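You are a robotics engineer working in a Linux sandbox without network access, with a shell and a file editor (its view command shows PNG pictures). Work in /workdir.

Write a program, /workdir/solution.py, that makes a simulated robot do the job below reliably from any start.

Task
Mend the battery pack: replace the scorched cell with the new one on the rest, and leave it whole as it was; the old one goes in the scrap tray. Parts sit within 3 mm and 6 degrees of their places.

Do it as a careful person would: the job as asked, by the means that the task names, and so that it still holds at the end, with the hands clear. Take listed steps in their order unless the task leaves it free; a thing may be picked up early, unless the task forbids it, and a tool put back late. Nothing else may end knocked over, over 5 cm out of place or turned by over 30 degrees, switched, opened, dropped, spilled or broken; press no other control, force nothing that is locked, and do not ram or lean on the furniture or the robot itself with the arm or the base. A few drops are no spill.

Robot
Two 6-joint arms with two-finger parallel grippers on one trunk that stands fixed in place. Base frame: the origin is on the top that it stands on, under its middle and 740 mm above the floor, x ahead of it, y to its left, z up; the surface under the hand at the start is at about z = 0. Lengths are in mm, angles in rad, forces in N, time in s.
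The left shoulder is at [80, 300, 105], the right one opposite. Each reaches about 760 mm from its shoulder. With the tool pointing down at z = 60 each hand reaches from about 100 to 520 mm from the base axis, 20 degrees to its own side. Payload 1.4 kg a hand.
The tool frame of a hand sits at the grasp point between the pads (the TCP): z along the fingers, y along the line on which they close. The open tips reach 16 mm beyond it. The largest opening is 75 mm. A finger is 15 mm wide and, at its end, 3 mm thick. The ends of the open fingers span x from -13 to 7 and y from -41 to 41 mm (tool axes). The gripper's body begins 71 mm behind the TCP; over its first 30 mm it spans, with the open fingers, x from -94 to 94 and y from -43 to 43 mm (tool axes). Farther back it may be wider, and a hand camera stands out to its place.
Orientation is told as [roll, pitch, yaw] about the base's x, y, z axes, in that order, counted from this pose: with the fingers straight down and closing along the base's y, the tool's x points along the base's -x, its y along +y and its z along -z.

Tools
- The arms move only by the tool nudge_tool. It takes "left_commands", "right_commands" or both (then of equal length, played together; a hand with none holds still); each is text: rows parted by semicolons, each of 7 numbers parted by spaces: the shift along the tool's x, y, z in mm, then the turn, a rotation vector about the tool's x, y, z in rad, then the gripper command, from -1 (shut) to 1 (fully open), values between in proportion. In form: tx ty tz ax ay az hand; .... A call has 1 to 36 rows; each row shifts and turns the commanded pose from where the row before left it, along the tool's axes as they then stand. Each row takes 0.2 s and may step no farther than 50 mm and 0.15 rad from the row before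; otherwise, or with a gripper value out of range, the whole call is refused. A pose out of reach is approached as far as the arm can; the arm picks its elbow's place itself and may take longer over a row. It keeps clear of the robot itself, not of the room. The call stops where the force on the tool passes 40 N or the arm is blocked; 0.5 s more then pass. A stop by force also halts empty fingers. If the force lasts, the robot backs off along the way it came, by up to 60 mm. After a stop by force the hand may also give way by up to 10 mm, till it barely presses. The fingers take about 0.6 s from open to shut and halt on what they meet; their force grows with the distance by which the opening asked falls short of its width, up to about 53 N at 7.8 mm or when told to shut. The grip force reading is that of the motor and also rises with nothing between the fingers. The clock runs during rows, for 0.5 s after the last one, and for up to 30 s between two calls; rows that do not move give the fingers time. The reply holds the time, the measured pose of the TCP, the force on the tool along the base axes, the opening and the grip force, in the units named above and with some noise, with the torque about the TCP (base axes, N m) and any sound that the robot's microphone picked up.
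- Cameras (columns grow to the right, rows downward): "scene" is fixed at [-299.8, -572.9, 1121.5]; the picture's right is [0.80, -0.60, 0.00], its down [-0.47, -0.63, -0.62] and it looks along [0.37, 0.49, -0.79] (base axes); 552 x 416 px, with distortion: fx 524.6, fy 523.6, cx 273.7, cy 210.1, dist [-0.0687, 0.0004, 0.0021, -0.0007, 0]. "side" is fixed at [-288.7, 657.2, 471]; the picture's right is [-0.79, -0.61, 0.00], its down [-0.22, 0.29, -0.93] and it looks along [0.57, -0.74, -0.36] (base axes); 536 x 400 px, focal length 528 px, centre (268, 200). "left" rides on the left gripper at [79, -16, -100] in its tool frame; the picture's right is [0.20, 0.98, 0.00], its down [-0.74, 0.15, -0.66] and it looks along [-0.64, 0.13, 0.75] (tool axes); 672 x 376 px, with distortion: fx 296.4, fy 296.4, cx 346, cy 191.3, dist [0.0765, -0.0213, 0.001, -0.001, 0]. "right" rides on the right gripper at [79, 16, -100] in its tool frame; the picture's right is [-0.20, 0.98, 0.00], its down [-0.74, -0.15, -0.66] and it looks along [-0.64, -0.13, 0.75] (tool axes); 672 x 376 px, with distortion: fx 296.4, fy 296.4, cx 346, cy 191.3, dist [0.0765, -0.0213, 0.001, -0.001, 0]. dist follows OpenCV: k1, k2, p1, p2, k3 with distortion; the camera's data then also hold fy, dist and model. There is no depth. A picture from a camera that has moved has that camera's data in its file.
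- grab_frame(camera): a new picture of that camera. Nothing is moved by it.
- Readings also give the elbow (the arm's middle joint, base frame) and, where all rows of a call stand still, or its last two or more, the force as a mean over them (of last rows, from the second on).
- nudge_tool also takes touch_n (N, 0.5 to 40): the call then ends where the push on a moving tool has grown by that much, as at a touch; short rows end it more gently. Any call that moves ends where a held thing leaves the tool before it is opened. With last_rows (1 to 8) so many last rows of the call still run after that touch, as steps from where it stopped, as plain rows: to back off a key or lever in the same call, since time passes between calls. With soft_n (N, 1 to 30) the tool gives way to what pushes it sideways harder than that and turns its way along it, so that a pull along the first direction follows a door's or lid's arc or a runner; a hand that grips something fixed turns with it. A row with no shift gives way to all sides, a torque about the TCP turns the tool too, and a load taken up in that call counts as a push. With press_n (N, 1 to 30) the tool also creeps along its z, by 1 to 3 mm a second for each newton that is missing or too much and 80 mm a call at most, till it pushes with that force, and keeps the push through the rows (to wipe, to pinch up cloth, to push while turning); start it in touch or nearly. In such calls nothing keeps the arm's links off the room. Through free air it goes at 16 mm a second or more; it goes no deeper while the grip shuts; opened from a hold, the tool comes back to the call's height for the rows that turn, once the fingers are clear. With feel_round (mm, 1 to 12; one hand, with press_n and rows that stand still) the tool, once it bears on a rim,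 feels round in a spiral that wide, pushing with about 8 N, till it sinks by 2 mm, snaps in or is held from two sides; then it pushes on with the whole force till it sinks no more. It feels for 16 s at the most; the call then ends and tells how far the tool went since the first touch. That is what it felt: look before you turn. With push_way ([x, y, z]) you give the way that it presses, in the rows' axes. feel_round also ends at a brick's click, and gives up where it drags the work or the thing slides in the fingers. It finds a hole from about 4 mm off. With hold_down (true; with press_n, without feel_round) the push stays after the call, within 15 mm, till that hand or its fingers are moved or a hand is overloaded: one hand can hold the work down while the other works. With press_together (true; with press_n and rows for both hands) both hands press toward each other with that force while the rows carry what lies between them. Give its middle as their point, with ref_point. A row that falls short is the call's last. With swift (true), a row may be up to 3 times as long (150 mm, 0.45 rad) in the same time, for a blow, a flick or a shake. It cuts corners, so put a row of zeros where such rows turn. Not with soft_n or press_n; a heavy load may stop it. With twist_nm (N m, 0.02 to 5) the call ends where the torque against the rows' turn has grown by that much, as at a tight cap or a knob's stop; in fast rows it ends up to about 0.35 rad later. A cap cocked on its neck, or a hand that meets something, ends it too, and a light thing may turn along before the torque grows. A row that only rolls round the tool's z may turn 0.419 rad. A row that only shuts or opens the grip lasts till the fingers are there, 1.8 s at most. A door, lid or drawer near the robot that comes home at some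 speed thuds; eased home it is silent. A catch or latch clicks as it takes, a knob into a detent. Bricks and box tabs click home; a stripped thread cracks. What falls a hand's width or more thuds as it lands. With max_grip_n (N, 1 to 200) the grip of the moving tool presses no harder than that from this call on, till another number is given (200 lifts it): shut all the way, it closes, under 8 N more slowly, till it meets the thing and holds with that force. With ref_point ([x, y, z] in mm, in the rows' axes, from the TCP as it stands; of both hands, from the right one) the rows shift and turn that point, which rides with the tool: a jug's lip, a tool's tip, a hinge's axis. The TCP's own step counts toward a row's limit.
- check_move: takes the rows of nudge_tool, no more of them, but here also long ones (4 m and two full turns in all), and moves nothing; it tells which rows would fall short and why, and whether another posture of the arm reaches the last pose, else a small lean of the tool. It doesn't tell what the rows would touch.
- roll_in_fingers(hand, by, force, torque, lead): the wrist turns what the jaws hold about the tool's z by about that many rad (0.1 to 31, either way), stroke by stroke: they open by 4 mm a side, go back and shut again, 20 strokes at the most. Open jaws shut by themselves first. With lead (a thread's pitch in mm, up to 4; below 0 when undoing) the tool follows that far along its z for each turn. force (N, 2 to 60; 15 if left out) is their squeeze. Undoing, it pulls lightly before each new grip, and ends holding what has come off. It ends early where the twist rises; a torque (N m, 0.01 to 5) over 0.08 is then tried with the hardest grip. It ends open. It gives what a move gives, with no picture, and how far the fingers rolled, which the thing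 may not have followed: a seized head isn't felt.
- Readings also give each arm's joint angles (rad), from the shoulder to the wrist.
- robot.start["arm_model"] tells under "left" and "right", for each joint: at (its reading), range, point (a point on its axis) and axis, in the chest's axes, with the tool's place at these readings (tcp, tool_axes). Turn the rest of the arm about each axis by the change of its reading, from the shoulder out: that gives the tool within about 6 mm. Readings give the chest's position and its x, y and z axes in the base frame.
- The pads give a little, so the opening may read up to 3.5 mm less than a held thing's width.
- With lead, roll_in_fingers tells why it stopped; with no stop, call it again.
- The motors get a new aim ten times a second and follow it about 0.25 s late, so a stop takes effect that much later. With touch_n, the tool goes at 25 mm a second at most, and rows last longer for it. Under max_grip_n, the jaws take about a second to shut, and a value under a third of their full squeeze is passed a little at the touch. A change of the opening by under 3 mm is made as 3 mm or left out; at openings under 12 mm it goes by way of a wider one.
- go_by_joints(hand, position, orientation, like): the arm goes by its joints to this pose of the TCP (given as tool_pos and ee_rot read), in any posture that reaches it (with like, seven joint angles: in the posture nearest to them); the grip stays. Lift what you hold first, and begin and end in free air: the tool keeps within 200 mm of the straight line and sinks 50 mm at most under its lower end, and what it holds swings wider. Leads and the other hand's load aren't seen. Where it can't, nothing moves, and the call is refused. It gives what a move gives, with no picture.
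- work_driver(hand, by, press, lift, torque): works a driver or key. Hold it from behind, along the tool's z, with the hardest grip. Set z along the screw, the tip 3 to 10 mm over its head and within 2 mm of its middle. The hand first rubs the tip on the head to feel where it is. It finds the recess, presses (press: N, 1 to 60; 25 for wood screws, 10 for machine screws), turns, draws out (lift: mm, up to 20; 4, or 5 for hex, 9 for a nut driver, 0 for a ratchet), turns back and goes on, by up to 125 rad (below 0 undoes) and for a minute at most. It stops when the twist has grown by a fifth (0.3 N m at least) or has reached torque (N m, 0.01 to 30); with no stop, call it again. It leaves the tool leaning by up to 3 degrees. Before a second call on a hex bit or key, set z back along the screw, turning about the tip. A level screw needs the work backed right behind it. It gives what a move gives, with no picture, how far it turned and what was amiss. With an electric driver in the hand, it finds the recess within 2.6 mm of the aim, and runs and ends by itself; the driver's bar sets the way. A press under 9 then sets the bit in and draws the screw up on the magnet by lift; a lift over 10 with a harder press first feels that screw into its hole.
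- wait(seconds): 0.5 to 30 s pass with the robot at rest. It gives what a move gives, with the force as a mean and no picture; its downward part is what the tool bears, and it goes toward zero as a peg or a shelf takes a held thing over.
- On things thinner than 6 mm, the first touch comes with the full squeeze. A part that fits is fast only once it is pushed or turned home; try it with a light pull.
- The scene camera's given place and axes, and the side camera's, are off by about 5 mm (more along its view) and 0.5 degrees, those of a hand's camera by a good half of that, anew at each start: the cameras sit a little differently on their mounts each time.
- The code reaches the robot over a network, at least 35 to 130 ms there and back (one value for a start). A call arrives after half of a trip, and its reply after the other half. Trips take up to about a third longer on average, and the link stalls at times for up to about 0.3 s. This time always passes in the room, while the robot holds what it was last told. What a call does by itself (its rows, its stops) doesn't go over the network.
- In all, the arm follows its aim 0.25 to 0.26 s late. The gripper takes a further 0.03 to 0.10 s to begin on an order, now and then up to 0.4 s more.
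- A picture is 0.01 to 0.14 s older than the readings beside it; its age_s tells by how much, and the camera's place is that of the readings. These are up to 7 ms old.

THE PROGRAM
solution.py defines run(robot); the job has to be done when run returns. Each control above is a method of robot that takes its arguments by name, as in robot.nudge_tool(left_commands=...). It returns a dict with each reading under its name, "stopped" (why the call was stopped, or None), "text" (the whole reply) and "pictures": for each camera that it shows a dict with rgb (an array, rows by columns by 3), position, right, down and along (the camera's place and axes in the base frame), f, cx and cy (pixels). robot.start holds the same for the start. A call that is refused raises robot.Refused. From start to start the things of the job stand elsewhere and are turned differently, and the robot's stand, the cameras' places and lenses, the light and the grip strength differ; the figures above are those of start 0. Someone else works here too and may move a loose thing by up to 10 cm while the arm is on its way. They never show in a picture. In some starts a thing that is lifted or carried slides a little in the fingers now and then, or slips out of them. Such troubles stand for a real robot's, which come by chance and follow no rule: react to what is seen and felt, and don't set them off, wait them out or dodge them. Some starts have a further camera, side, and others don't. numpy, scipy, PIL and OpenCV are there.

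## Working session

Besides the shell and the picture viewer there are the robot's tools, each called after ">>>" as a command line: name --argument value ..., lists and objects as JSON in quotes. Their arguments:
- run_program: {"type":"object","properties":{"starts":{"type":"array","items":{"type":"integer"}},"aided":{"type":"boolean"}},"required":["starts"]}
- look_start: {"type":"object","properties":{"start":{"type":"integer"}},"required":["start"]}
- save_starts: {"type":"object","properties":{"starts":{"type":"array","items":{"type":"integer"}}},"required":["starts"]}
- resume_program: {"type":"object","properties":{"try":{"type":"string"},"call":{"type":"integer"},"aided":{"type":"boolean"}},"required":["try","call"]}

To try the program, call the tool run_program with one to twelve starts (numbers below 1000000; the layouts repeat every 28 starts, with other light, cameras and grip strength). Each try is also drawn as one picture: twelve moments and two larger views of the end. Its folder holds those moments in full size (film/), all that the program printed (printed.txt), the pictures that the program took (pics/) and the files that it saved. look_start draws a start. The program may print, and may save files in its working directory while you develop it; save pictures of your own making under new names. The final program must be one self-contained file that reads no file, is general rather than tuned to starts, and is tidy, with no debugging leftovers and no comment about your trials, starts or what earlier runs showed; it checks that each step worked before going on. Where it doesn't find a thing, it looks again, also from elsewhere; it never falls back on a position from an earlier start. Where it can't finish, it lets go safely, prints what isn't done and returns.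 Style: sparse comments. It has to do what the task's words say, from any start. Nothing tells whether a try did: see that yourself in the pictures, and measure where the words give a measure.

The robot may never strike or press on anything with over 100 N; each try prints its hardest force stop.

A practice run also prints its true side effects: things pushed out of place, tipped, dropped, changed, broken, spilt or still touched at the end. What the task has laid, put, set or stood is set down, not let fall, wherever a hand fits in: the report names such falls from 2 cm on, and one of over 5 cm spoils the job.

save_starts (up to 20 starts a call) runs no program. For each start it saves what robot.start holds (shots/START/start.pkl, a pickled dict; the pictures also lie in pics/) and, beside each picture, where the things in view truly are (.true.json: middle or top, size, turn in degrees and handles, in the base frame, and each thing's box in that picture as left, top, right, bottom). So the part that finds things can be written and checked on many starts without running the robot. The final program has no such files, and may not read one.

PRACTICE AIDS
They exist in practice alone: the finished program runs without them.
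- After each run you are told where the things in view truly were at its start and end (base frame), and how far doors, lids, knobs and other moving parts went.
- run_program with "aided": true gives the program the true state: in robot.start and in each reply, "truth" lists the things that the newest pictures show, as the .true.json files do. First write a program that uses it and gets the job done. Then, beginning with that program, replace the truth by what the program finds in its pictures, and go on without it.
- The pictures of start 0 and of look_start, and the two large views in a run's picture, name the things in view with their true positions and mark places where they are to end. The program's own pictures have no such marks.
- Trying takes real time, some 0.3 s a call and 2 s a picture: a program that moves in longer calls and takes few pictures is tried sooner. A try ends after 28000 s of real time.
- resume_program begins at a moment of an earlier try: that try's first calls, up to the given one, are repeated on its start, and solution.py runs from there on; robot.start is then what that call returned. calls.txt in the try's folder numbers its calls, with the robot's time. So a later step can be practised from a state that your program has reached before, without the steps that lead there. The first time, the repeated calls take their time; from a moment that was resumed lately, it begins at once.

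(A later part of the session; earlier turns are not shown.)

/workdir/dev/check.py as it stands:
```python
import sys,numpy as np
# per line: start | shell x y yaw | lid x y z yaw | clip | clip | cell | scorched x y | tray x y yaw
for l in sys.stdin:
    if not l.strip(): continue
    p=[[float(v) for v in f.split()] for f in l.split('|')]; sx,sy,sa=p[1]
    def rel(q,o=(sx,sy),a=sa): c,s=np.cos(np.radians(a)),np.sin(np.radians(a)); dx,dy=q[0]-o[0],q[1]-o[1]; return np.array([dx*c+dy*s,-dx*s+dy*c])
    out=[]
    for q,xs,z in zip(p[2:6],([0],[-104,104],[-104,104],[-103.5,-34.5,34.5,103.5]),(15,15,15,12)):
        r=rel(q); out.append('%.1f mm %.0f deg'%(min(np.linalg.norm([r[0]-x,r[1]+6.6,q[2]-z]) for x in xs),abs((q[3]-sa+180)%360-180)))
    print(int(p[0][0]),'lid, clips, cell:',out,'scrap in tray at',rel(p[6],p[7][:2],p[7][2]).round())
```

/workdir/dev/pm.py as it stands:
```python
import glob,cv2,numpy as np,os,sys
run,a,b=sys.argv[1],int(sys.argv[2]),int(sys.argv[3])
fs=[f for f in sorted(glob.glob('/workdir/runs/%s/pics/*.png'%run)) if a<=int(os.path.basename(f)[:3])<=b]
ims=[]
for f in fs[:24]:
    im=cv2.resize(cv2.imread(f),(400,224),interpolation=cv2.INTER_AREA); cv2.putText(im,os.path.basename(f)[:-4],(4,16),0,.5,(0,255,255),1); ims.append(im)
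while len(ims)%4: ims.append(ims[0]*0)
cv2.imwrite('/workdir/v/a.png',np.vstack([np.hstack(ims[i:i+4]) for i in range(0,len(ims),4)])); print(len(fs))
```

>>> run_program --starts '[3096,3097,3098,3099,3100,3101,3102,3103]' --aided false

```text
start 3096: the program ran to its end; ended at 616 s after 311 calls; force stops 0; side effects: none; picture: runs/086_start3096/film.png
truly, at the start (base frame, mm): battery shell middle [430.0, -180.0, 8.0], turned -113.0 degrees; cell middle [296.0, -38.0, 9.0], turned 8.0 degrees; battery lid middle [424.0, -178.0, 15.0], turned -113.0 degrees; lid clip middle [466.0, -82.0, 15.0], turned -113.0 degrees; lid clip middle [383.0, -273.0, 15.0], turned -113.0 degrees; scrap tray top [211.0, -339.0, 4.0], turned 111.0 degrees; orange keycap middle [331.0, 322.0, 12.0], turned -90.0 degrees; thumb nut middle [390.0, 380.0, 12.0], turned 0.0 degrees; switch plate middle [450.0, 380.0, 16.0], turned -90.0 degrees; keycap board middle [365.0, 380.0, 7.0], turned -90.0 degrees; purple keycap middle [331.0, 380.0, 12.0], turned -90.0 degrees; red keycap middle [273.0, 322.0, 12.0], turned -90.0 degrees; blue keycap middle [273.0, 380.0, 12.0], turned -90.0 degrees; green keycap middle [331.0, 438.0, 12.0], turned -90.0 degrees; scrap tray middle [211.0, -339.0, 14.0], turned 111.0 degrees; leaflet middle [636.0, -181.0, 133.0], turned -92.0 degrees
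truly, at the end (base frame, mm): battery shell middle [431.0, -181.0, 8.0], turned -114.0 degrees; cell middle [410.0, -211.0, 12.0], turned -114.0 degrees; battery lid middle [425.0, -178.0, 15.0], turned -114.0 degrees; lid clip middle [467.0, -84.0, 15.0], turned -114.0 degrees; lid clip middle [383.0, -274.0, 15.0], turned -114.0 degrees; scorched cell middle [211.0, -337.0, 13.0], turned -99.0 degrees; scrap tray top [211.0, -339.0, 4.0], turned 111.0 degrees; red keycap middle [273.0, 322.0, 12.0], turned -90.0 degrees; blue keycap middle [273.0, 380.0, 12.0], turned -90.0 degrees; orange keycap middle [331.0, 322.0, 12.0], turned -90.0 degrees; purple keycap middle [331.0, 380.0, 12.0], turned -90.0 degrees
Could not put on the lid this time: the left hand lost its load.
Could not put on the lid this time: the left hand lost its load.
The pack is mended.

start 3097: the program ran to its end; ended at 688 s after 329 calls; force stops 0; side effects: none; picture: runs/086_start3097/film.png
truly, at the start (base frame, mm): battery shell middle [282.0, -156.0, 8.0], turned -94.0 degrees; cell middle [305.0, 143.0, 9.0], turned -160.0 degrees; battery lid middle [276.0, -155.0, 15.0], turned -94.0 degrees; lid clip middle [283.0, -52.0, 15.0], turned -94.0 degrees; lid clip middle [268.0, -259.0, 15.0], turned -94.0 degrees; scrap tray top [286.0, -439.0, 4.0], turned -115.0 degrees; orange keycap middle [331.0, 322.0, 12.0], turned -90.0 degrees; thumb nut middle [390.0, 380.0, 12.0], turned 0.0 degrees; switch plate middle [450.0, 380.0, 16.0], turned -90.0 degrees; keycap board middle [365.0, 380.0, 7.0], turned -90.0 degrees; purple keycap middle [331.0, 380.0, 12.0], turned -90.0 degrees; red keycap middle [273.0, 322.0, 12.0], turned -90.0 degrees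; leaflet middle [588.0, -308.0, 133.0], turned -104.0 degrees; blue keycap middle [273.0, 380.0, 12.0], turned -90.0 degrees; green keycap middle [331.0, 438.0, 12.0], turned -90.0 degrees; scrap tray middle [286.0, -439.0, 14.0], turned -115.0 degrees
truly, at the end (base frame, mm): battery shell middle [282.0, -156.0, 8.0], turned -94.0 degrees; battery lid middle [275.0, -156.0, 15.0], turned -94.0 degrees; lid clip middle [283.0, -52.0, 15.0], turned -95.0 degrees; lid clip middle [268.0, -259.0, 15.0], turned -95.0 degrees; scorched cell middle [282.0, -441.0, 13.0], turned 155.0 degrees; scrap tray top [286.0, -439.0, 4.0], turned -115.0 degrees; red keycap middle [273.0, 322.0, 12.0], turned -90.0 degrees; blue keycap middle [273.0, 380.0, 12.0], turned -90.0 degrees; orange keycap middle [331.0, 322.0, 12.0], turned -90.0 degrees
Could not lay the scorched cell in the tray this time: the scorched cell is not where it was.
The pack is mended.

start 3098: the program ran to its end; ended at 611 s after 310 calls; force stops 0; side effects: none; picture: runs/086_start3098/film.png
truly, at the start (base frame, mm): battery shell middle [332.0, -132.0, 8.0], turned -143.0 degrees; cell middle [426.0, 155.0, 9.0], turned -25.0 degrees; battery lid middle [328.0, -127.0, 15.0], turned -143.0 degrees; lid clip middle [411.0, -64.0, 15.0], turned -143.0 degrees; lid clip middle [245.0, -189.0, 15.0], turned -143.0 degrees; scrap tray top [353.0, -374.0, 4.0], turned 31.0 degrees; orange keycap middle [331.0, 322.0, 12.0], turned -90.0 degrees; thumb nut middle [390.0, 380.0, 12.0], turned 0.0 degrees; switch plate middle [450.0, 380.0, 16.0], turned -90.0 degrees; keycap board middle [365.0, 380.0, 7.0], turned -90.0 degrees; scrap tray middle [353.0, -374.0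, 14.0], turned 31.0 degrees; purple keycap middle [331.0, 380.0, 12.0], turned -90.0 degrees; red keycap middle [273.0, 322.0, 12.0], turned -90.0 degrees; blue keycap middle [273.0, 380.0, 12.0], turned -90.0 degrees; green keycap middle [331.0, 438.0, 12.0], turned -90.0 degrees; yellow keycap middle [273.0, 438.0, 12.0], turned -90.0 degrees
truly, at the end (base frame, mm): battery shell middle [330.0, -132.0, 8.0], turned -143.0 degrees; cell middle [299.0, -147.0, 12.0], turned -143.0 degrees; battery lid middle [327.0, -126.0, 15.0], turned -143.0 degrees; lid clip middle [410.0, -64.0, 15.0], turned -144.0 degrees; lid clip middle [243.0, -189.0, 15.0], turned -143.0 degrees; scorched cell middle [353.0, -374.0, 13.0], turned -150.0 degrees; scrap tray top [353.0, -374.0, 4.0], turned 31.0 degrees; red keycap middle [273.0, 322.0, 12.0], turned -90.0 degrees; blue keycap middle [273.0, 380.0, 12.0], turned -90.0 degrees; orange keycap middle [331.0, 322.0, 12.0], turned -90.0 degrees; purple keycap middle [331.0, 380.0, 12.0], turned -90.0 degrees
Could not put in the new cell this time: the new cell is not home.
The pack is mended.

start 3099: the program ran to its end; ended at 552 s after 274 calls; force stops 0; side effects: none; picture: runs/086_start3099/film.png
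truly, at the start (base frame, mm): battery shell middle [307.0, 163.0, 8.0], turned -79.0 degrees; cell middle [358.0, 389.0, 9.0], turned 51.0 degrees; battery lid middle [300.0, 162.0, 15.0], turned -79.0 degrees; lid clip middle [282.0, 264.0, 15.0], turned -79.0 degrees; lid clip middle [319.0, 59.0, 15.0], turned -79.0 degrees; scrap tray top [172.0, 12.0, 4.0], turned -155.0 degrees; rest middle [516.0, 346.0, 7.0], turned -135.0 degrees; scrap tray middle [172.0, 12.0, 14.0], turned -155.0 degrees; leaflet middle [545.0, 10.0, 133.0], turned -134.0 degrees; orange keycap middle [674.0, 559.0, 12.0], turned -135.0 degrees; red keycap middle [633.0, 600.0, 12.0], turned -135.0 degrees
truly, at the end (base frame, mm): battery shell middle [306.0, 163.0, 8.0], turned -80.0 degrees; cell middle [306.0, 128.0, 12.0], turned -80.0 degrees; battery lid middle [300.0, 162.0, 15.0], turned -80.0 degrees; lid clip middle [281.0, 264.0, 15.0], turned -80.0 degrees; lid clip middle [318.0, 60.0, 15.0], turned -79.0 degrees; scorched cell middle [171.0, 11.0, 13.0], turned -125.0 degrees; scrap tray top [172.0, 12.0, 4.0], turned -155.0 degrees
The pack is mended.

start 3100: the program ran to its end; ended at 649 s after 325 calls; force stops 0; side effects: none; picture: runs/086_start3100/film.png
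truly, at the start (base frame, mm): battery shell middle [482.0, 85.0, 8.0], turned -91.0 degrees; cell middle [253.0, 189.0, 12.0], turned 0.0 degrees; battery lid middle [475.0, 85.0, 15.0], turned -91.0 degrees; lid clip middle [478.0, 189.0, 15.0], turned -91.0 degrees; lid clip middle [473.0, -19.0, 15.0], turned -91.0 degrees; scrap tray top [236.0, -136.0, 4.0], turned -137.0 degrees; orange keycap middle [331.0, 422.0, 12.0], turned -90.0 degrees; red keycap middle [273.0, 422.0, 12.0], turned -90.0 degrees; rest middle [290.0, 152.0, 7.0], turned -109.0 degrees; thumb nut middle [390.0, 480.0, 12.0], turned 0.0 degrees; switch plate middle [450.0, 480.0, 16.0], turned -90.0 degrees; keycap board middle [365.0, 480.0, 7.0], turned -90.0 degrees; purple keycap middle [331.0, 480.0, 12.0], turned -90.0 degrees; blue keycap middle [273.0, 480.0, 12.0], turned -90.0 degrees; scrap tray middle [236.0, -136.0, 14.0], turned -137.0 degrees; green keycap middle [331.0, 538.0, 12.0], turned -90.0 degrees
truly, at the end (base frame, mm): battery shell middle [481.0, 81.0, 8.0], turned -91.0 degrees; cell middle [474.0, 48.0, 12.0], turned -91.0 degrees; battery lid middle [474.0, 81.0, 15.0], turned -91.0 degrees; lid clip middle [477.0, 186.0, 15.0], turned -92.0 degrees; lid clip middle [472.0, -22.0, 15.0], turned -91.0 degrees; scorched cell middle [232.0, -135.0, 13.0], turned -76.0 degrees; scrap tray top [236.0, -136.0, 4.0], turned -137.0 degrees; red keycap middle [273.0, 422.0, 12.0], turned -90.0 degrees; rest middle [290.0, 152.0, 7.0], turned -109.0 degrees; orange keycap middle [331.0, 422.0, 12.0], turned -90.0 degrees; scrap tray middle [236.0, -136.0, 14.0], turned -137.0 degrees
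Could not take off a clip this time: the left hand lost its load.
Could not put on the lid this time: the lid did not go on.
The pack is mended.

start 3101: the program ran to its end; ended at 737 s after 403 calls; force stops 0; side effects: none; picture: runs/086_start3101/film.png
truly, at the start (base frame, mm): battery shell middle [376.0, 57.0, 8.0], turned 174.0 degrees; cell middle [653.0, -138.0, 9.0], turned -141.0 degrees; battery lid middle [377.0, 64.0, 15.0], turned 174.0 degrees; lid clip middle [480.0, 52.0, 15.0], turned 174.0 degrees; lid clip middle [274.0, 75.0, 15.0], turned 174.0 degrees; scrap tray top [350.0, -98.0, 4.0], turned 155.0 degrees; leaflet middle [558.0, -295.0, 133.0], turned 179.0 degrees; scrap tray middle [350.0, -98.0, 14.0], turned 155.0 degrees
truly, at the end (base frame, mm): battery shell middle [377.0, 57.0, 8.0], turned 174.0 degrees; cell middle [342.0, 67.0, 12.0], turned 174.0 degrees; battery lid middle [377.0, 64.0, 15.0], turned 174.0 degrees; lid clip middle [481.0, 53.0, 15.0], turned 174.0 degrees; lid clip middle [274.0, 75.0, 15.0], turned 173.0 degrees; scorched cell middle [350.0, -98.0, 13.0], turned 124.0 degrees; scrap tray top [350.0, -98.0, 4.0], turned 155.0 degrees
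Could not put in the new cell this time: the fingers did not get round the new cell.
Could not put in the new cell this time: the fingers did not get round the new cell.
Could not put on a clip this time: a clip did not snap home.
The pack is mended.

start 3102: the program ran to its end; ended at 649 s after 310 calls; force stops 0; side effects: none; picture: runs/086_start3102/film.png
truly, at the start (base frame, mm): battery shell middle [240.0, -314.0, 8.0], turned -111.0 degrees; cell middle [436.0, -311.0, 9.0], turned -63.0 degrees; battery lid middle [234.0, -312.0, 15.0], turned -111.0 degrees; lid clip middle [271.0, -215.0, 15.0], turned -111.0 degrees; lid clip middle [197.0, -409.0, 15.0], turned -111.0 degrees; scrap tray top [405.0, -453.0, 4.0], turned -178.0 degrees; thumb nut middle [390.0, 280.0, 12.0], turned 0.0 degrees; switch plate middle [450.0, 280.0, 16.0], turned -90.0 degrees; keycap board middle [365.0, 280.0, 7.0], turned -90.0 degrees; purple keycap middle [331.0, 280.0, 12.0], turned -90.0 degrees; orange keycap middle [331.0, 222.0, 12.0], turned -90.0 degrees; blue keycap middle [273.0, 280.0, 12.0], turned -90.0 degrees; red keycap middle [273.0, 222.0, 12.0], turned -90.0 degrees; scrap tray middle [405.0, -453.0, 14.0], turned -178.0 degrees; leaflet middle [630.0, -309.0, 133.0], turned -91.0 degrees; keypad case middle [350.0, 520.0, 15.0], turned -90.0 degrees
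truly, at the end (base frame, mm): battery shell middle [239.0, -315.0, 8.0], turned -111.0 degrees; cell middle [221.0, -344.0, 12.0], turned -111.0 degrees; battery lid middle [233.0, -313.0, 15.0], turned -111.0 degrees; lid clip middle [271.0, -216.0, 15.0], turned -111.0 degrees; lid clip middle [196.0, -410.0, 15.0], turned -111.0 degrees; scorched cell middle [409.0, -457.0, 13.0], turned 122.0 degrees; scrap tray top [405.0, -453.0, 4.0], turned -178.0 degrees; blue keycap middle [273.0, 280.0, 12.0], turned -90.0 degrees; yellow keycap middle [273.0, 338.0, 12.0], turned -90.0 degrees; red keycap middle [273.0, 222.0, 12.0], turned -90.0 degrees; purple keycap middle [331.0, 280.0, 12.0], turned -90.0 degrees
Could not take off a clip this time: the right hand lost its load.
Could not put in the new cell this time: the new cell is not home.
The pack is mended.

start 3103: the program ran to its end; ended at 716 s after 368 calls; force stops 0; side effects: none; picture: runs/086_start3103/film.png
truly, at the start (base frame, mm): battery shell middle [301.0, -60.0, 8.0], turned -157.0 degrees; cell middle [409.0, 142.0, 15.0], turned 110.0 degrees; battery lid middle [298.0, -54.0, 15.0], turned -157.0 degrees; lid clip middle [394.0, -14.0, 15.0], turned -157.0 degrees; lid clip middle [202.0, -94.0, 15.0], turned -157.0 degrees; scrap tray top [250.0, -239.0, 4.0], turned 1.0 degrees; switch plate middle [400.0, 430.0, 16.0], turned -90.0 degrees; thumb nut middle [340.0, 430.0, 12.0], turned 0.0 degrees; keycap board middle [315.0, 430.0, 7.0], turned -90.0 degrees; scrap tray middle [250.0, -239.0, 14.0], turned 1.0 degrees; rest middle [397.0, 107.0, 7.0], turned -69.0 degrees; leaflet middle [592.0, -186.0, 133.0], turned -91.0 degrees; yellow keycap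 middle [223.0, 488.0, 12.0], turned -90.0 degrees; keypad case middle [300.0, 670.0, 15.0], turned -90.0 degrees; leaflet middle [584.0, 670.0, 133.0], turned -90.0 degrees
truly, at the end (base frame, mm): battery shell middle [297.0, -60.0, 8.0], turned -157.0 degrees; cell middle [263.0, -66.0, 12.0], turned -157.0 degrees; battery lid middle [295.0, -54.0, 15.0], turned -157.0 degrees; lid clip middle [390.0, -14.0, 15.0], turned -157.0 degrees; lid clip middle [198.0, -94.0, 15.0], turned -157.0 degrees; scorched cell middle [247.0, -241.0, 13.0], turned 151.0 degrees; scrap tray top [250.0, -239.0, 4.0], turned 1.0 degrees; red keycap middle [223.0, 372.0, 12.0], turned -90.0 degrees; orange keycap middle [281.0, 372.0, 12.0], turned -90.0 degrees; blue keycap middle [223.0, 430.0, 12.0], turned -90.0 degrees; purple keycap middle [281.0, 430.0, 12.0], turned -90.0 degrees; thumb nut middle [340.0, 430.0, 12.0], turned 0.0 degrees; keycap board middle [315.0, 430.0, 7.0], turned -90.0 degrees; scrap tray middle [250.0, -239.0, 14.0], turned 1.0 degrees
Could not put in the new cell this time: the fingers missed the new cell.
The pack is mended.
```

```bash
cd /workdir && python3 dev/check.py <<'E'
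3085|378 227 -179|378 233 15 -179|481 235 15 -179|273 231 15 -179|0 0 0 0|217 35|218 37 -98
3086|247 -194 -86|240 -195 15 -86|234 -91 15 -86|247 -298 15 -86|0 0 0 0|370 -64|369 -66 4
3087|373 198 -174|373 205 15 -174|476 216 15 -174|269 193 15 -174|338 201 12 -174|149 38|152 39 167
3089|359 -48 -47|354 -53 15 -47|283 24 15 -47|425 -128 15 -47|377 -78 12 -47|279 -229|278 -229 -83
3090|309 -136 -119|303 -133 15 -119|353 -42 15 -119|253 -224 15 -119|0 0 0 0|321 -388|325 -386 -90
3091|412 174 -66|406 171 15 -66|364 266 15 -66|449 77 15 -65|420 141 12 -66|456 -84|455 -89 -103
3092|415 -15 -119|409 -12 15 -119|460 79 15 -120|359 -103 15 -119|392 -42 12 -119|387 -279|388 -283 -65
3095|275 -231 -114|269 -228 15 -114|310 -134 15 -114|227 -324 15 -114|255 -260 12 -113|353 -488|353 -489 -106
3096|431 -181 -114|425 -178 15 -114|467 -84 15 -114|383 -274 15 -114|410 -211 12 -114|211 -337|211 -339 111
3097|282 -156 -94|275 -156 15 -94|283 -52 15 -95|268 -259 15 -95|0 0 0 0|282 -441|286 -439 -115
3098|330 -132 -143|327 -126 15 -143|410 -64 15 -144|243 -189 15 -143|299 -147 12 -143|353 -374|353 -374 31
3099|306 163 -80|300 162 15 -80|281 264 15 -80|318 60 15 -79|306 128 12 -80|171 11|172 12 -155
3100|481 81 -91|474 81 15 -91|477 186 15 -92|472 -22 15 -91|474 48 12 -91|232 -135|236 -136 -137
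3101|377 57 174|377 64 15 174|481 53 15 174|274 75 15 173|342 67 12 174|350 -98|350 -98 155
3102|239 -315 -111|233 -313 15 -111|271 -216 15 -111|196 -410 15 -111|221 -344 12 -111|409 -457|405 -453 -178
3103|297 -60 -157|295 -54 15 -157|390 -14 15 -157|198 -94 15 -157|263 -66 12 -157|247 -241|250 -239 1
E
for r in 085_start3085 085_start3086 085_start3090 086_start3097; do echo $r; ls runs/$r/pics/*.png | xargs -n1 basename | cut -c1-5 | tr '\n' ' '; echo; done
python3 dev/pm.py 085_start3086 165 240
```

```text
3085 lid, clips, cell: ['0.6 mm 0 deg', '1.0 mm 0 deg', '1.2 mm 0 deg', '359.4 mm 179 deg'] scrap in tray at [ 2. -1.]
3086 lid, clips, cell: ['0.7 mm 0 deg', '0.9 mm 0 deg', '0.7 mm 0 deg', '250.7 mm 86 deg'] scrap in tray at [1. 2.]
3087 lid, clips, cell: ['0.8 mm 0 deg', '0.6 mm 0 deg', '0.7 mm 0 deg', '0.0 mm 0 deg'] scrap in tray at [3. 2.]
3089 lid, clips, cell: ['0.5 mm 0 deg', '0.5 mm 0 deg', '0.6 mm 0 deg', '0.8 mm 0 deg'] scrap in tray at [0. 1.]
3090 lid, clips, cell: ['0.3 mm 0 deg', '0.7 mm 0 deg', '0.3 mm 0 deg', '329.8 mm 119 deg'] scrap in tray at [ 2. -4.]
3091 lid, clips, cell: ['0.3 mm 0 deg', '0.5 mm 0 deg', '1.0 mm 1 deg', '1.2 mm 0 deg'] scrap in tray at [-5. -0.]
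3092 lid, clips, cell: ['0.3 mm 0 deg', '0.4 mm 1 deg', '0.3 mm 0 deg', '0.5 mm 0 deg'] scrap in tray at [-4.  1.]
3095 lid, clips, cell: ['0.3 mm 0 deg', '1.4 mm 0 deg', '0.8 mm 0 deg', '0.2 mm 1 deg'] scrap in tray at [-1. -0.]
3096 lid, clips, cell: ['0.3 mm 0 deg', '0.7 mm 0 deg', '0.8 mm 0 deg', '1.5 mm 0 deg'] scrap in tray at [ 2. -1.]
3097 lid, clips, cell: ['0.6 mm 0 deg', '0.4 mm 1 deg', '0.3 mm 1 deg', '287.7 mm 94 deg'] scrap in tray at [ 4. -3.]
3098 lid, clips, cell: ['1.2 mm 0 deg', '0.9 mm 1 deg', '0.3 mm 0 deg', '0.7 mm 0 deg'] scrap in tray at [0. 0.]
3099 lid, clips, cell: ['0.5 mm 0 deg', '0.5 mm 0 deg', '0.7 mm 1 deg', '0.5 mm 0 deg'] scrap in tray at [1. 0.]
3100 lid, clips, cell: ['0.4 mm 0 deg', '1.2 mm 1 deg', '1.0 mm 0 deg', '1.4 mm 0 deg'] scrap in tray at [ 2. -3.]
3101 lid, clips, cell: ['0.8 mm 0 deg', '0.3 mm 0 deg', '0.6 mm 1 deg', '1.4 mm 0 deg'] scrap in tray at [ 0. -0.]
3102 lid, clips, cell: ['0.4 mm 0 deg', '1.0 mm 0 deg', '0.5 mm 0 deg', '1.0 mm 0 deg'] scrap in tray at [-4.  4.]
3103 lid, clips, cell: ['0.6 mm 0 deg', '0.7 mm 0 deg', '0.9 mm 0 deg', '1.4 mm 0 deg'] scrap in tray at [-3. -2.]
085_start3085
000_l 000_r 000_s 000_s 008_l 010_l 013_l 015_l 020_r 022_r 025_r 027_r 031_l 034_l 036_l 045_l 051_l 054_l 056_l 062_r 065_r 067_r 081_l 086_r 092_r 096_r 098_r 109_l 111_l 136_l 138_l 146_l 151_l 153_l 156_l 158_l 163_r 165_r 178_l 182_r 187_r 191_l 193_l 199_l 206_l 208_l 211_r 213_r 220_l 222_l 234_r 237_l 242_l 245_l 247_l 255_l 257_l 274_r 279_l 282_l 284_l 291_l 302_l 308_r 311_r 321_r 326_r 330_l 332_l 345_l 347_l 354_l 365_r 367_r 375_r 377_r 390_r 406_l 408_l 416_l 421_l 423_l 425_l 
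085_start3086
000_l 000_r 000_s 000_s 008_l 010_l 013_l 015_l 020_r 022_r 025_r 027_r 032_r 034_r 041_r 048_r 052_r 054_r 061_l 064_l 075_r 079_l 085_l 088_l 090_l 094_r 097_r 112_l 116_r 122_r 124_r 127_r 132_r 138_r 140_r 144_l 146_l 154_r 156_r 168_l 171_r 176_r 180_l 182_l 190_l 192_l 207_l 210_r 213_r 215_r 221_r 235_r 242_l 244_l 251_l 253_l 258_l 272_r 274_r 280_r 282_r 287_r 296_r 299_r 305_r 310_r 312_r 
085_start3090
000_l 000_r 000_s 000_s 008_l 010_l 013_l 015_l 020_r 022_r 025_r 027_r 032_r 034_r 041_r 047_r 051_l 054_l 060_r 062_r 075_l 079_r 084_r 087_r 089_r 093_l 096_l 112_r 116_l 121_l 123_l 126_l 132_l 139_l 143_r 145_r 147_r 154_l 156_l 169_r 172_l 179_l 183_r 185_r 193_r 198_r 201_l 204_l 209_l 211_l 232_l 236_r 239_l 241_l 249_l 261_l 266_l 269_l 274_l 276_l 281_l 293_r 295_r 301_r 303_r 316_r 326_r 328_r 338_r 341_l 343_l 348_l 354_l 357_r 
086_start3097
000_l 000_r 000_s 000_s 008_l 010_l 013_l 015_l 020_r 022_r 025_r 027_r 032_r 034_r 041_r 047_r 050_r 052_r 058_l 060_l 073_r 077_l 082_l 085_l 087_l 097_r 099_r 110_l 114_r 119_r 123_l 125_l 134_l 139_l 142_l 145_r 148_r 153_l 155_l 170_r 174_l 182_l 187_r 189_r 191_r 193_r 195_r 199_r 201_r 210_r 212_r 218_r 222_l 224_l 229_l 231_l 245_l 248_r 252_l 254_l 265_l 280_l 286_r 289_r 294_r 296_r 304_r 317_l 319_l 324_l 327_l 334_l 340_l 351_r 353_r 358_r 363_r 365_r 
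13
```

View /workdir/v/a.png

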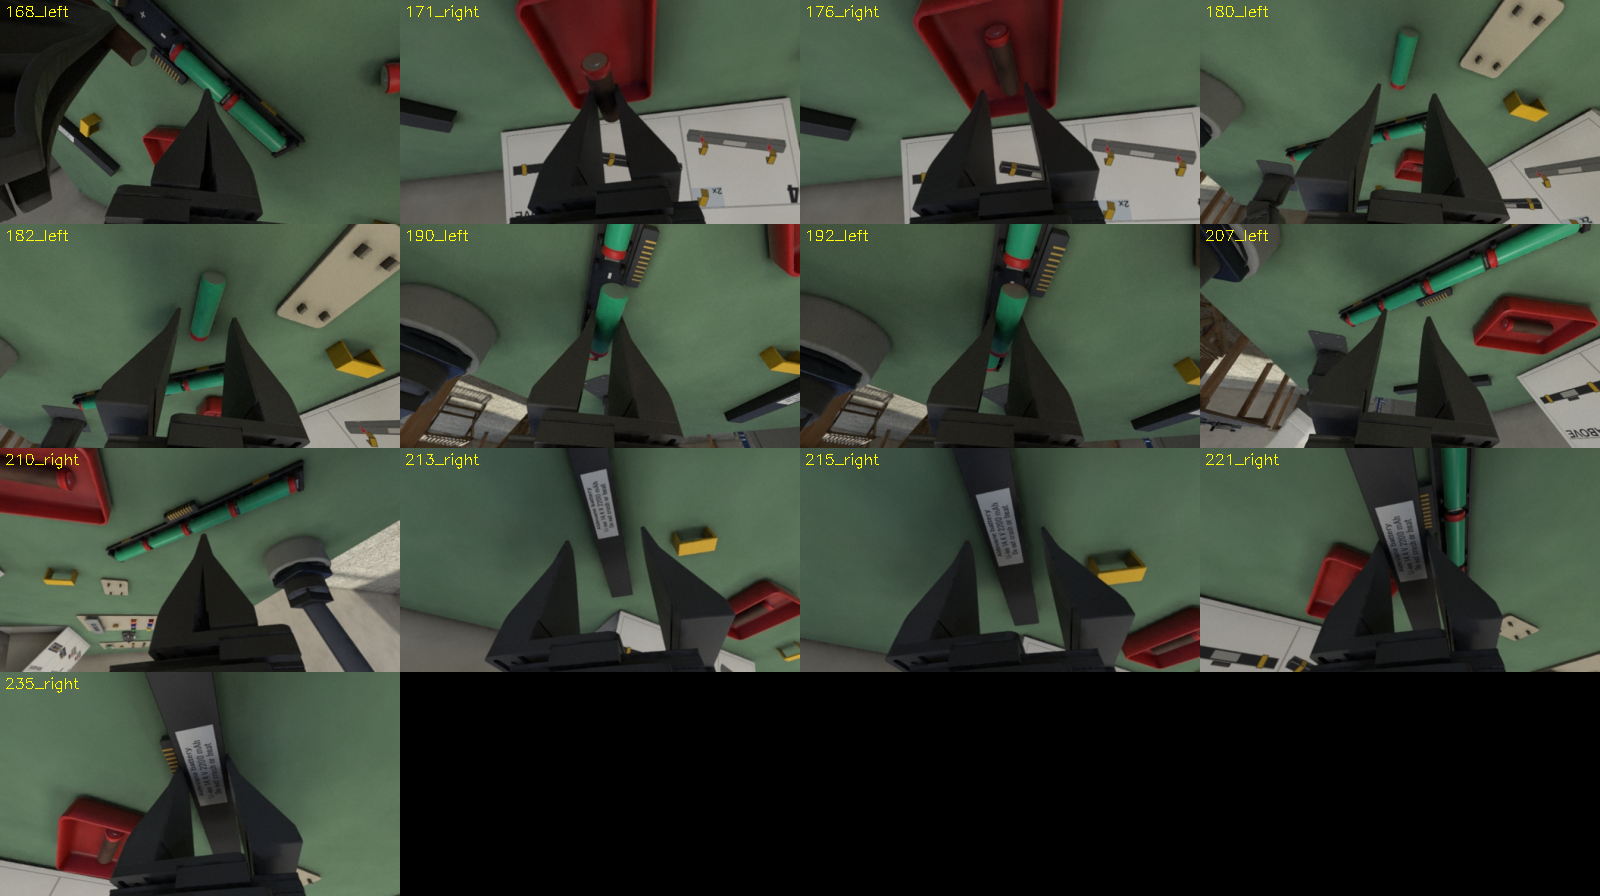

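```bash
cd /workdir && python3 - <<'E'
import cv2,numpy as np,glob
rows=[]
for r,ns in (('085_start3085',(308,311)),('085_start3086',(207,210)),('085_start3090',(232,236)),('086_start3097',(245,248))):
    ims=[]
    for n in ns:
        f=glob.glob('runs/%s/pics/%03d_*.png'%(r,n))[0]; im=cv2.imread(f); cv2.putText(im,r[-4:]+' '+str(n),(4,18),0,.6,(0,255,255),2); ims.append(im)
    rows.append(np.hstack(ims))
cv2.imwrite('v/a.png',np.vstack(rows))
E
```

```text
(no output)
```

View /workdir/v/a.png

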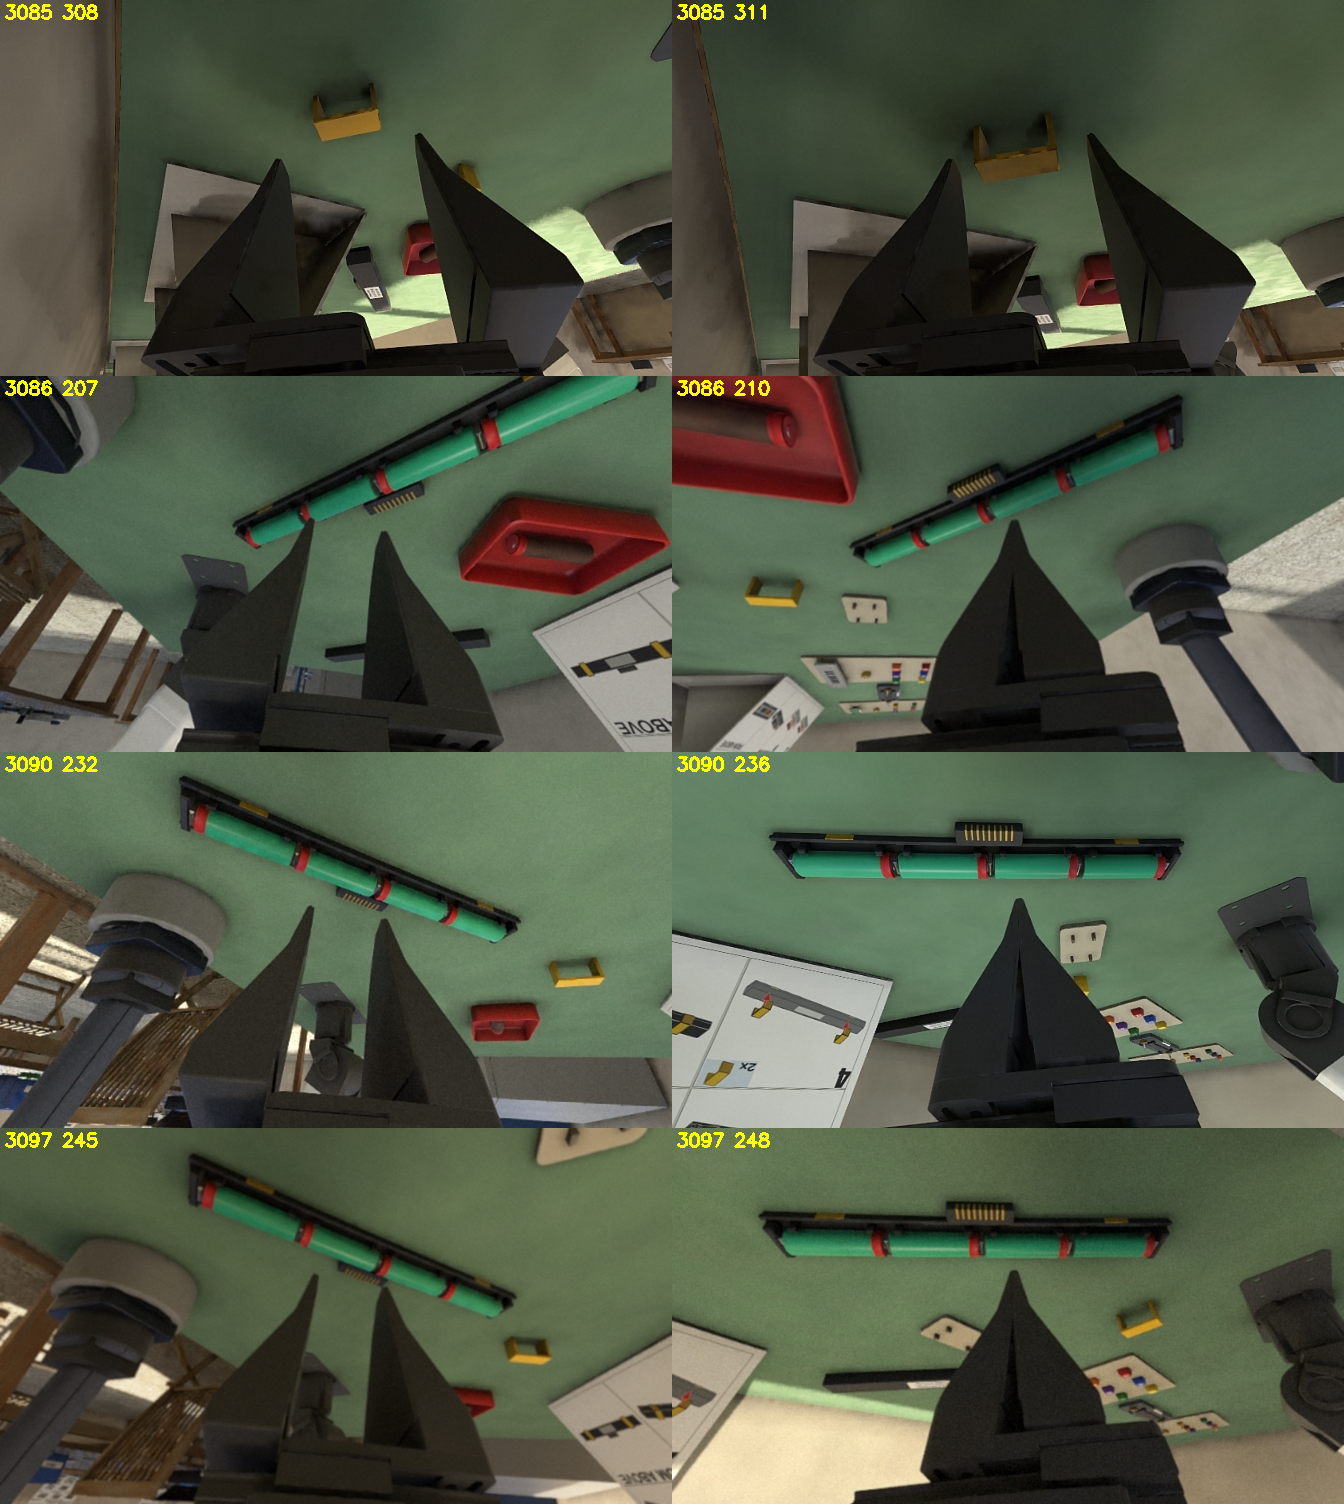

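```bash
cd /workdir && python3 - <<'E'
import cv2,numpy as np,glob
ims=[]
for n in (274,279):
    f=glob.glob('runs/085_start3085/pics/%03d_*.png'%n)[0]; im=cv2.imread(f); cv2.putText(im,'3085 '+str(n),(4,18),0,.6,(0,255,255),2); ims.append(im)
cv2.imwrite('v/a.png',np.hstack(ims))
E
cmp solution.py dev/solution_final8.py && cmp solution.py runs/086_start3103/solution.py && echo same; grep -n '#' solution.py; grep -nE 'open\(|pickle|truth|imwrite|\.save' solution.py; grep -n 'print' solution.py; grep -n '^import\|^from' solution.py
```

```text
same
22:# ---------------------------------------------------------------- geometry
74:# ---------------------------------------------------------------- kinematics
124:# ---------------------------------------------------------------- moving a soft arm
129:# An arm's calibration: joint offsets, posture-bound joint errors, backlash, base pose, camera mount.
141:# The robot counts an arm as blocked that lags much farther behind its aim than this, and a pulling one may be sooner.
363:# ---------------------------------------------------------------- pictures
371:# Outlines of the fingers and the gripper's body in the right camera, shut and fully open, from the centre.
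423:        # Where red and green both near their limit, only the blue tells yellow from white.
484:# ---------------------------------------------------------------- parts
594:# ---------------------------------------------------------------- keeping track of things
758:        # Edges at the table are blurred by shadow, but a toppled clip has too few others.
810:            # The border between two colours may show a little to one side, alike all along.
841:        # The linear model is off in proportion to the angles that are still unknown.
926:            # A clip looks the same end for end, so its long axis is taken to have turned the shorter way.
948:            # Past a held part, one stretch of the pack looks much like another.
1022:# ---------------------------------------------------------------- planning
1026:# The trunk, the shoulders and their feet: x, y, radius and height.
1099:        # Tall things mostly lean back toward a wall, so coming over their foot is only discouraged.
1256:    # Something unseen may lie against a cell: where its sides could not be had, its ends are tried in turn.
1372:# ---------------------------------------------------------------- the job
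1389:    # Looking
1475:    # Moving
1528:    # Handling
1612:            # Fingers that shut on the posts beside a cell hold the pack just as well.
1642:            # As the part comes free, the hand may leap so fast that the robot stops it.
1677:        # A part that could not be seen in the fingers may hang lower than thought.
1761:    # Steps
1860:        # The rim may catch on the connector: it slides off that, or else the clips draw it off.
1907:        # If the first clip keeps failing, the lid may lie askew and is put on afresh.
1982:            print('Could not %s this time: %s.' % (task, setback))
2005:        print('Not done: %s, and all that follows.' % step[0] if step else 'The pack is mended.')
2:import contextlib
3:import itertools
4:import re
6:import cv2
7:import numpy as np
8:from scipy import ndimage
9:from scipy.spatial.transform import Rotation
```

View /workdir/v/a.png

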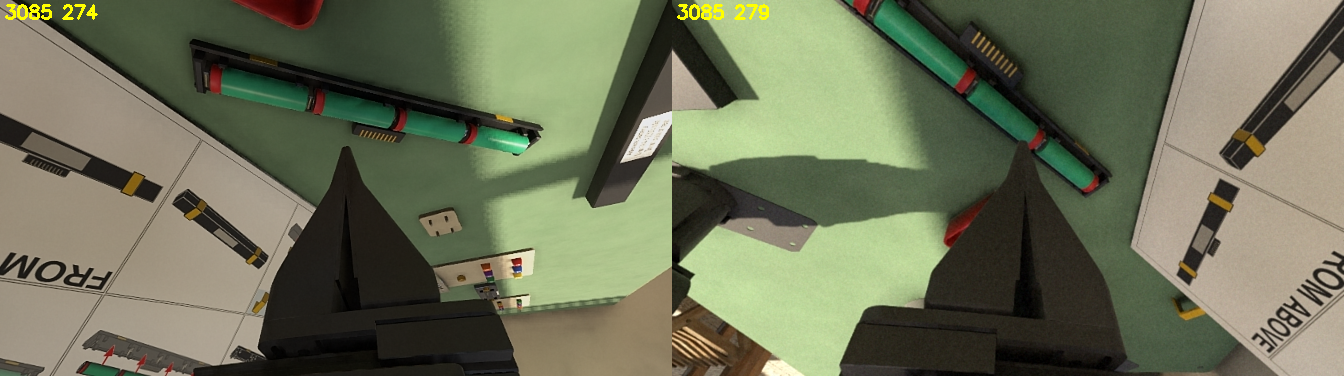

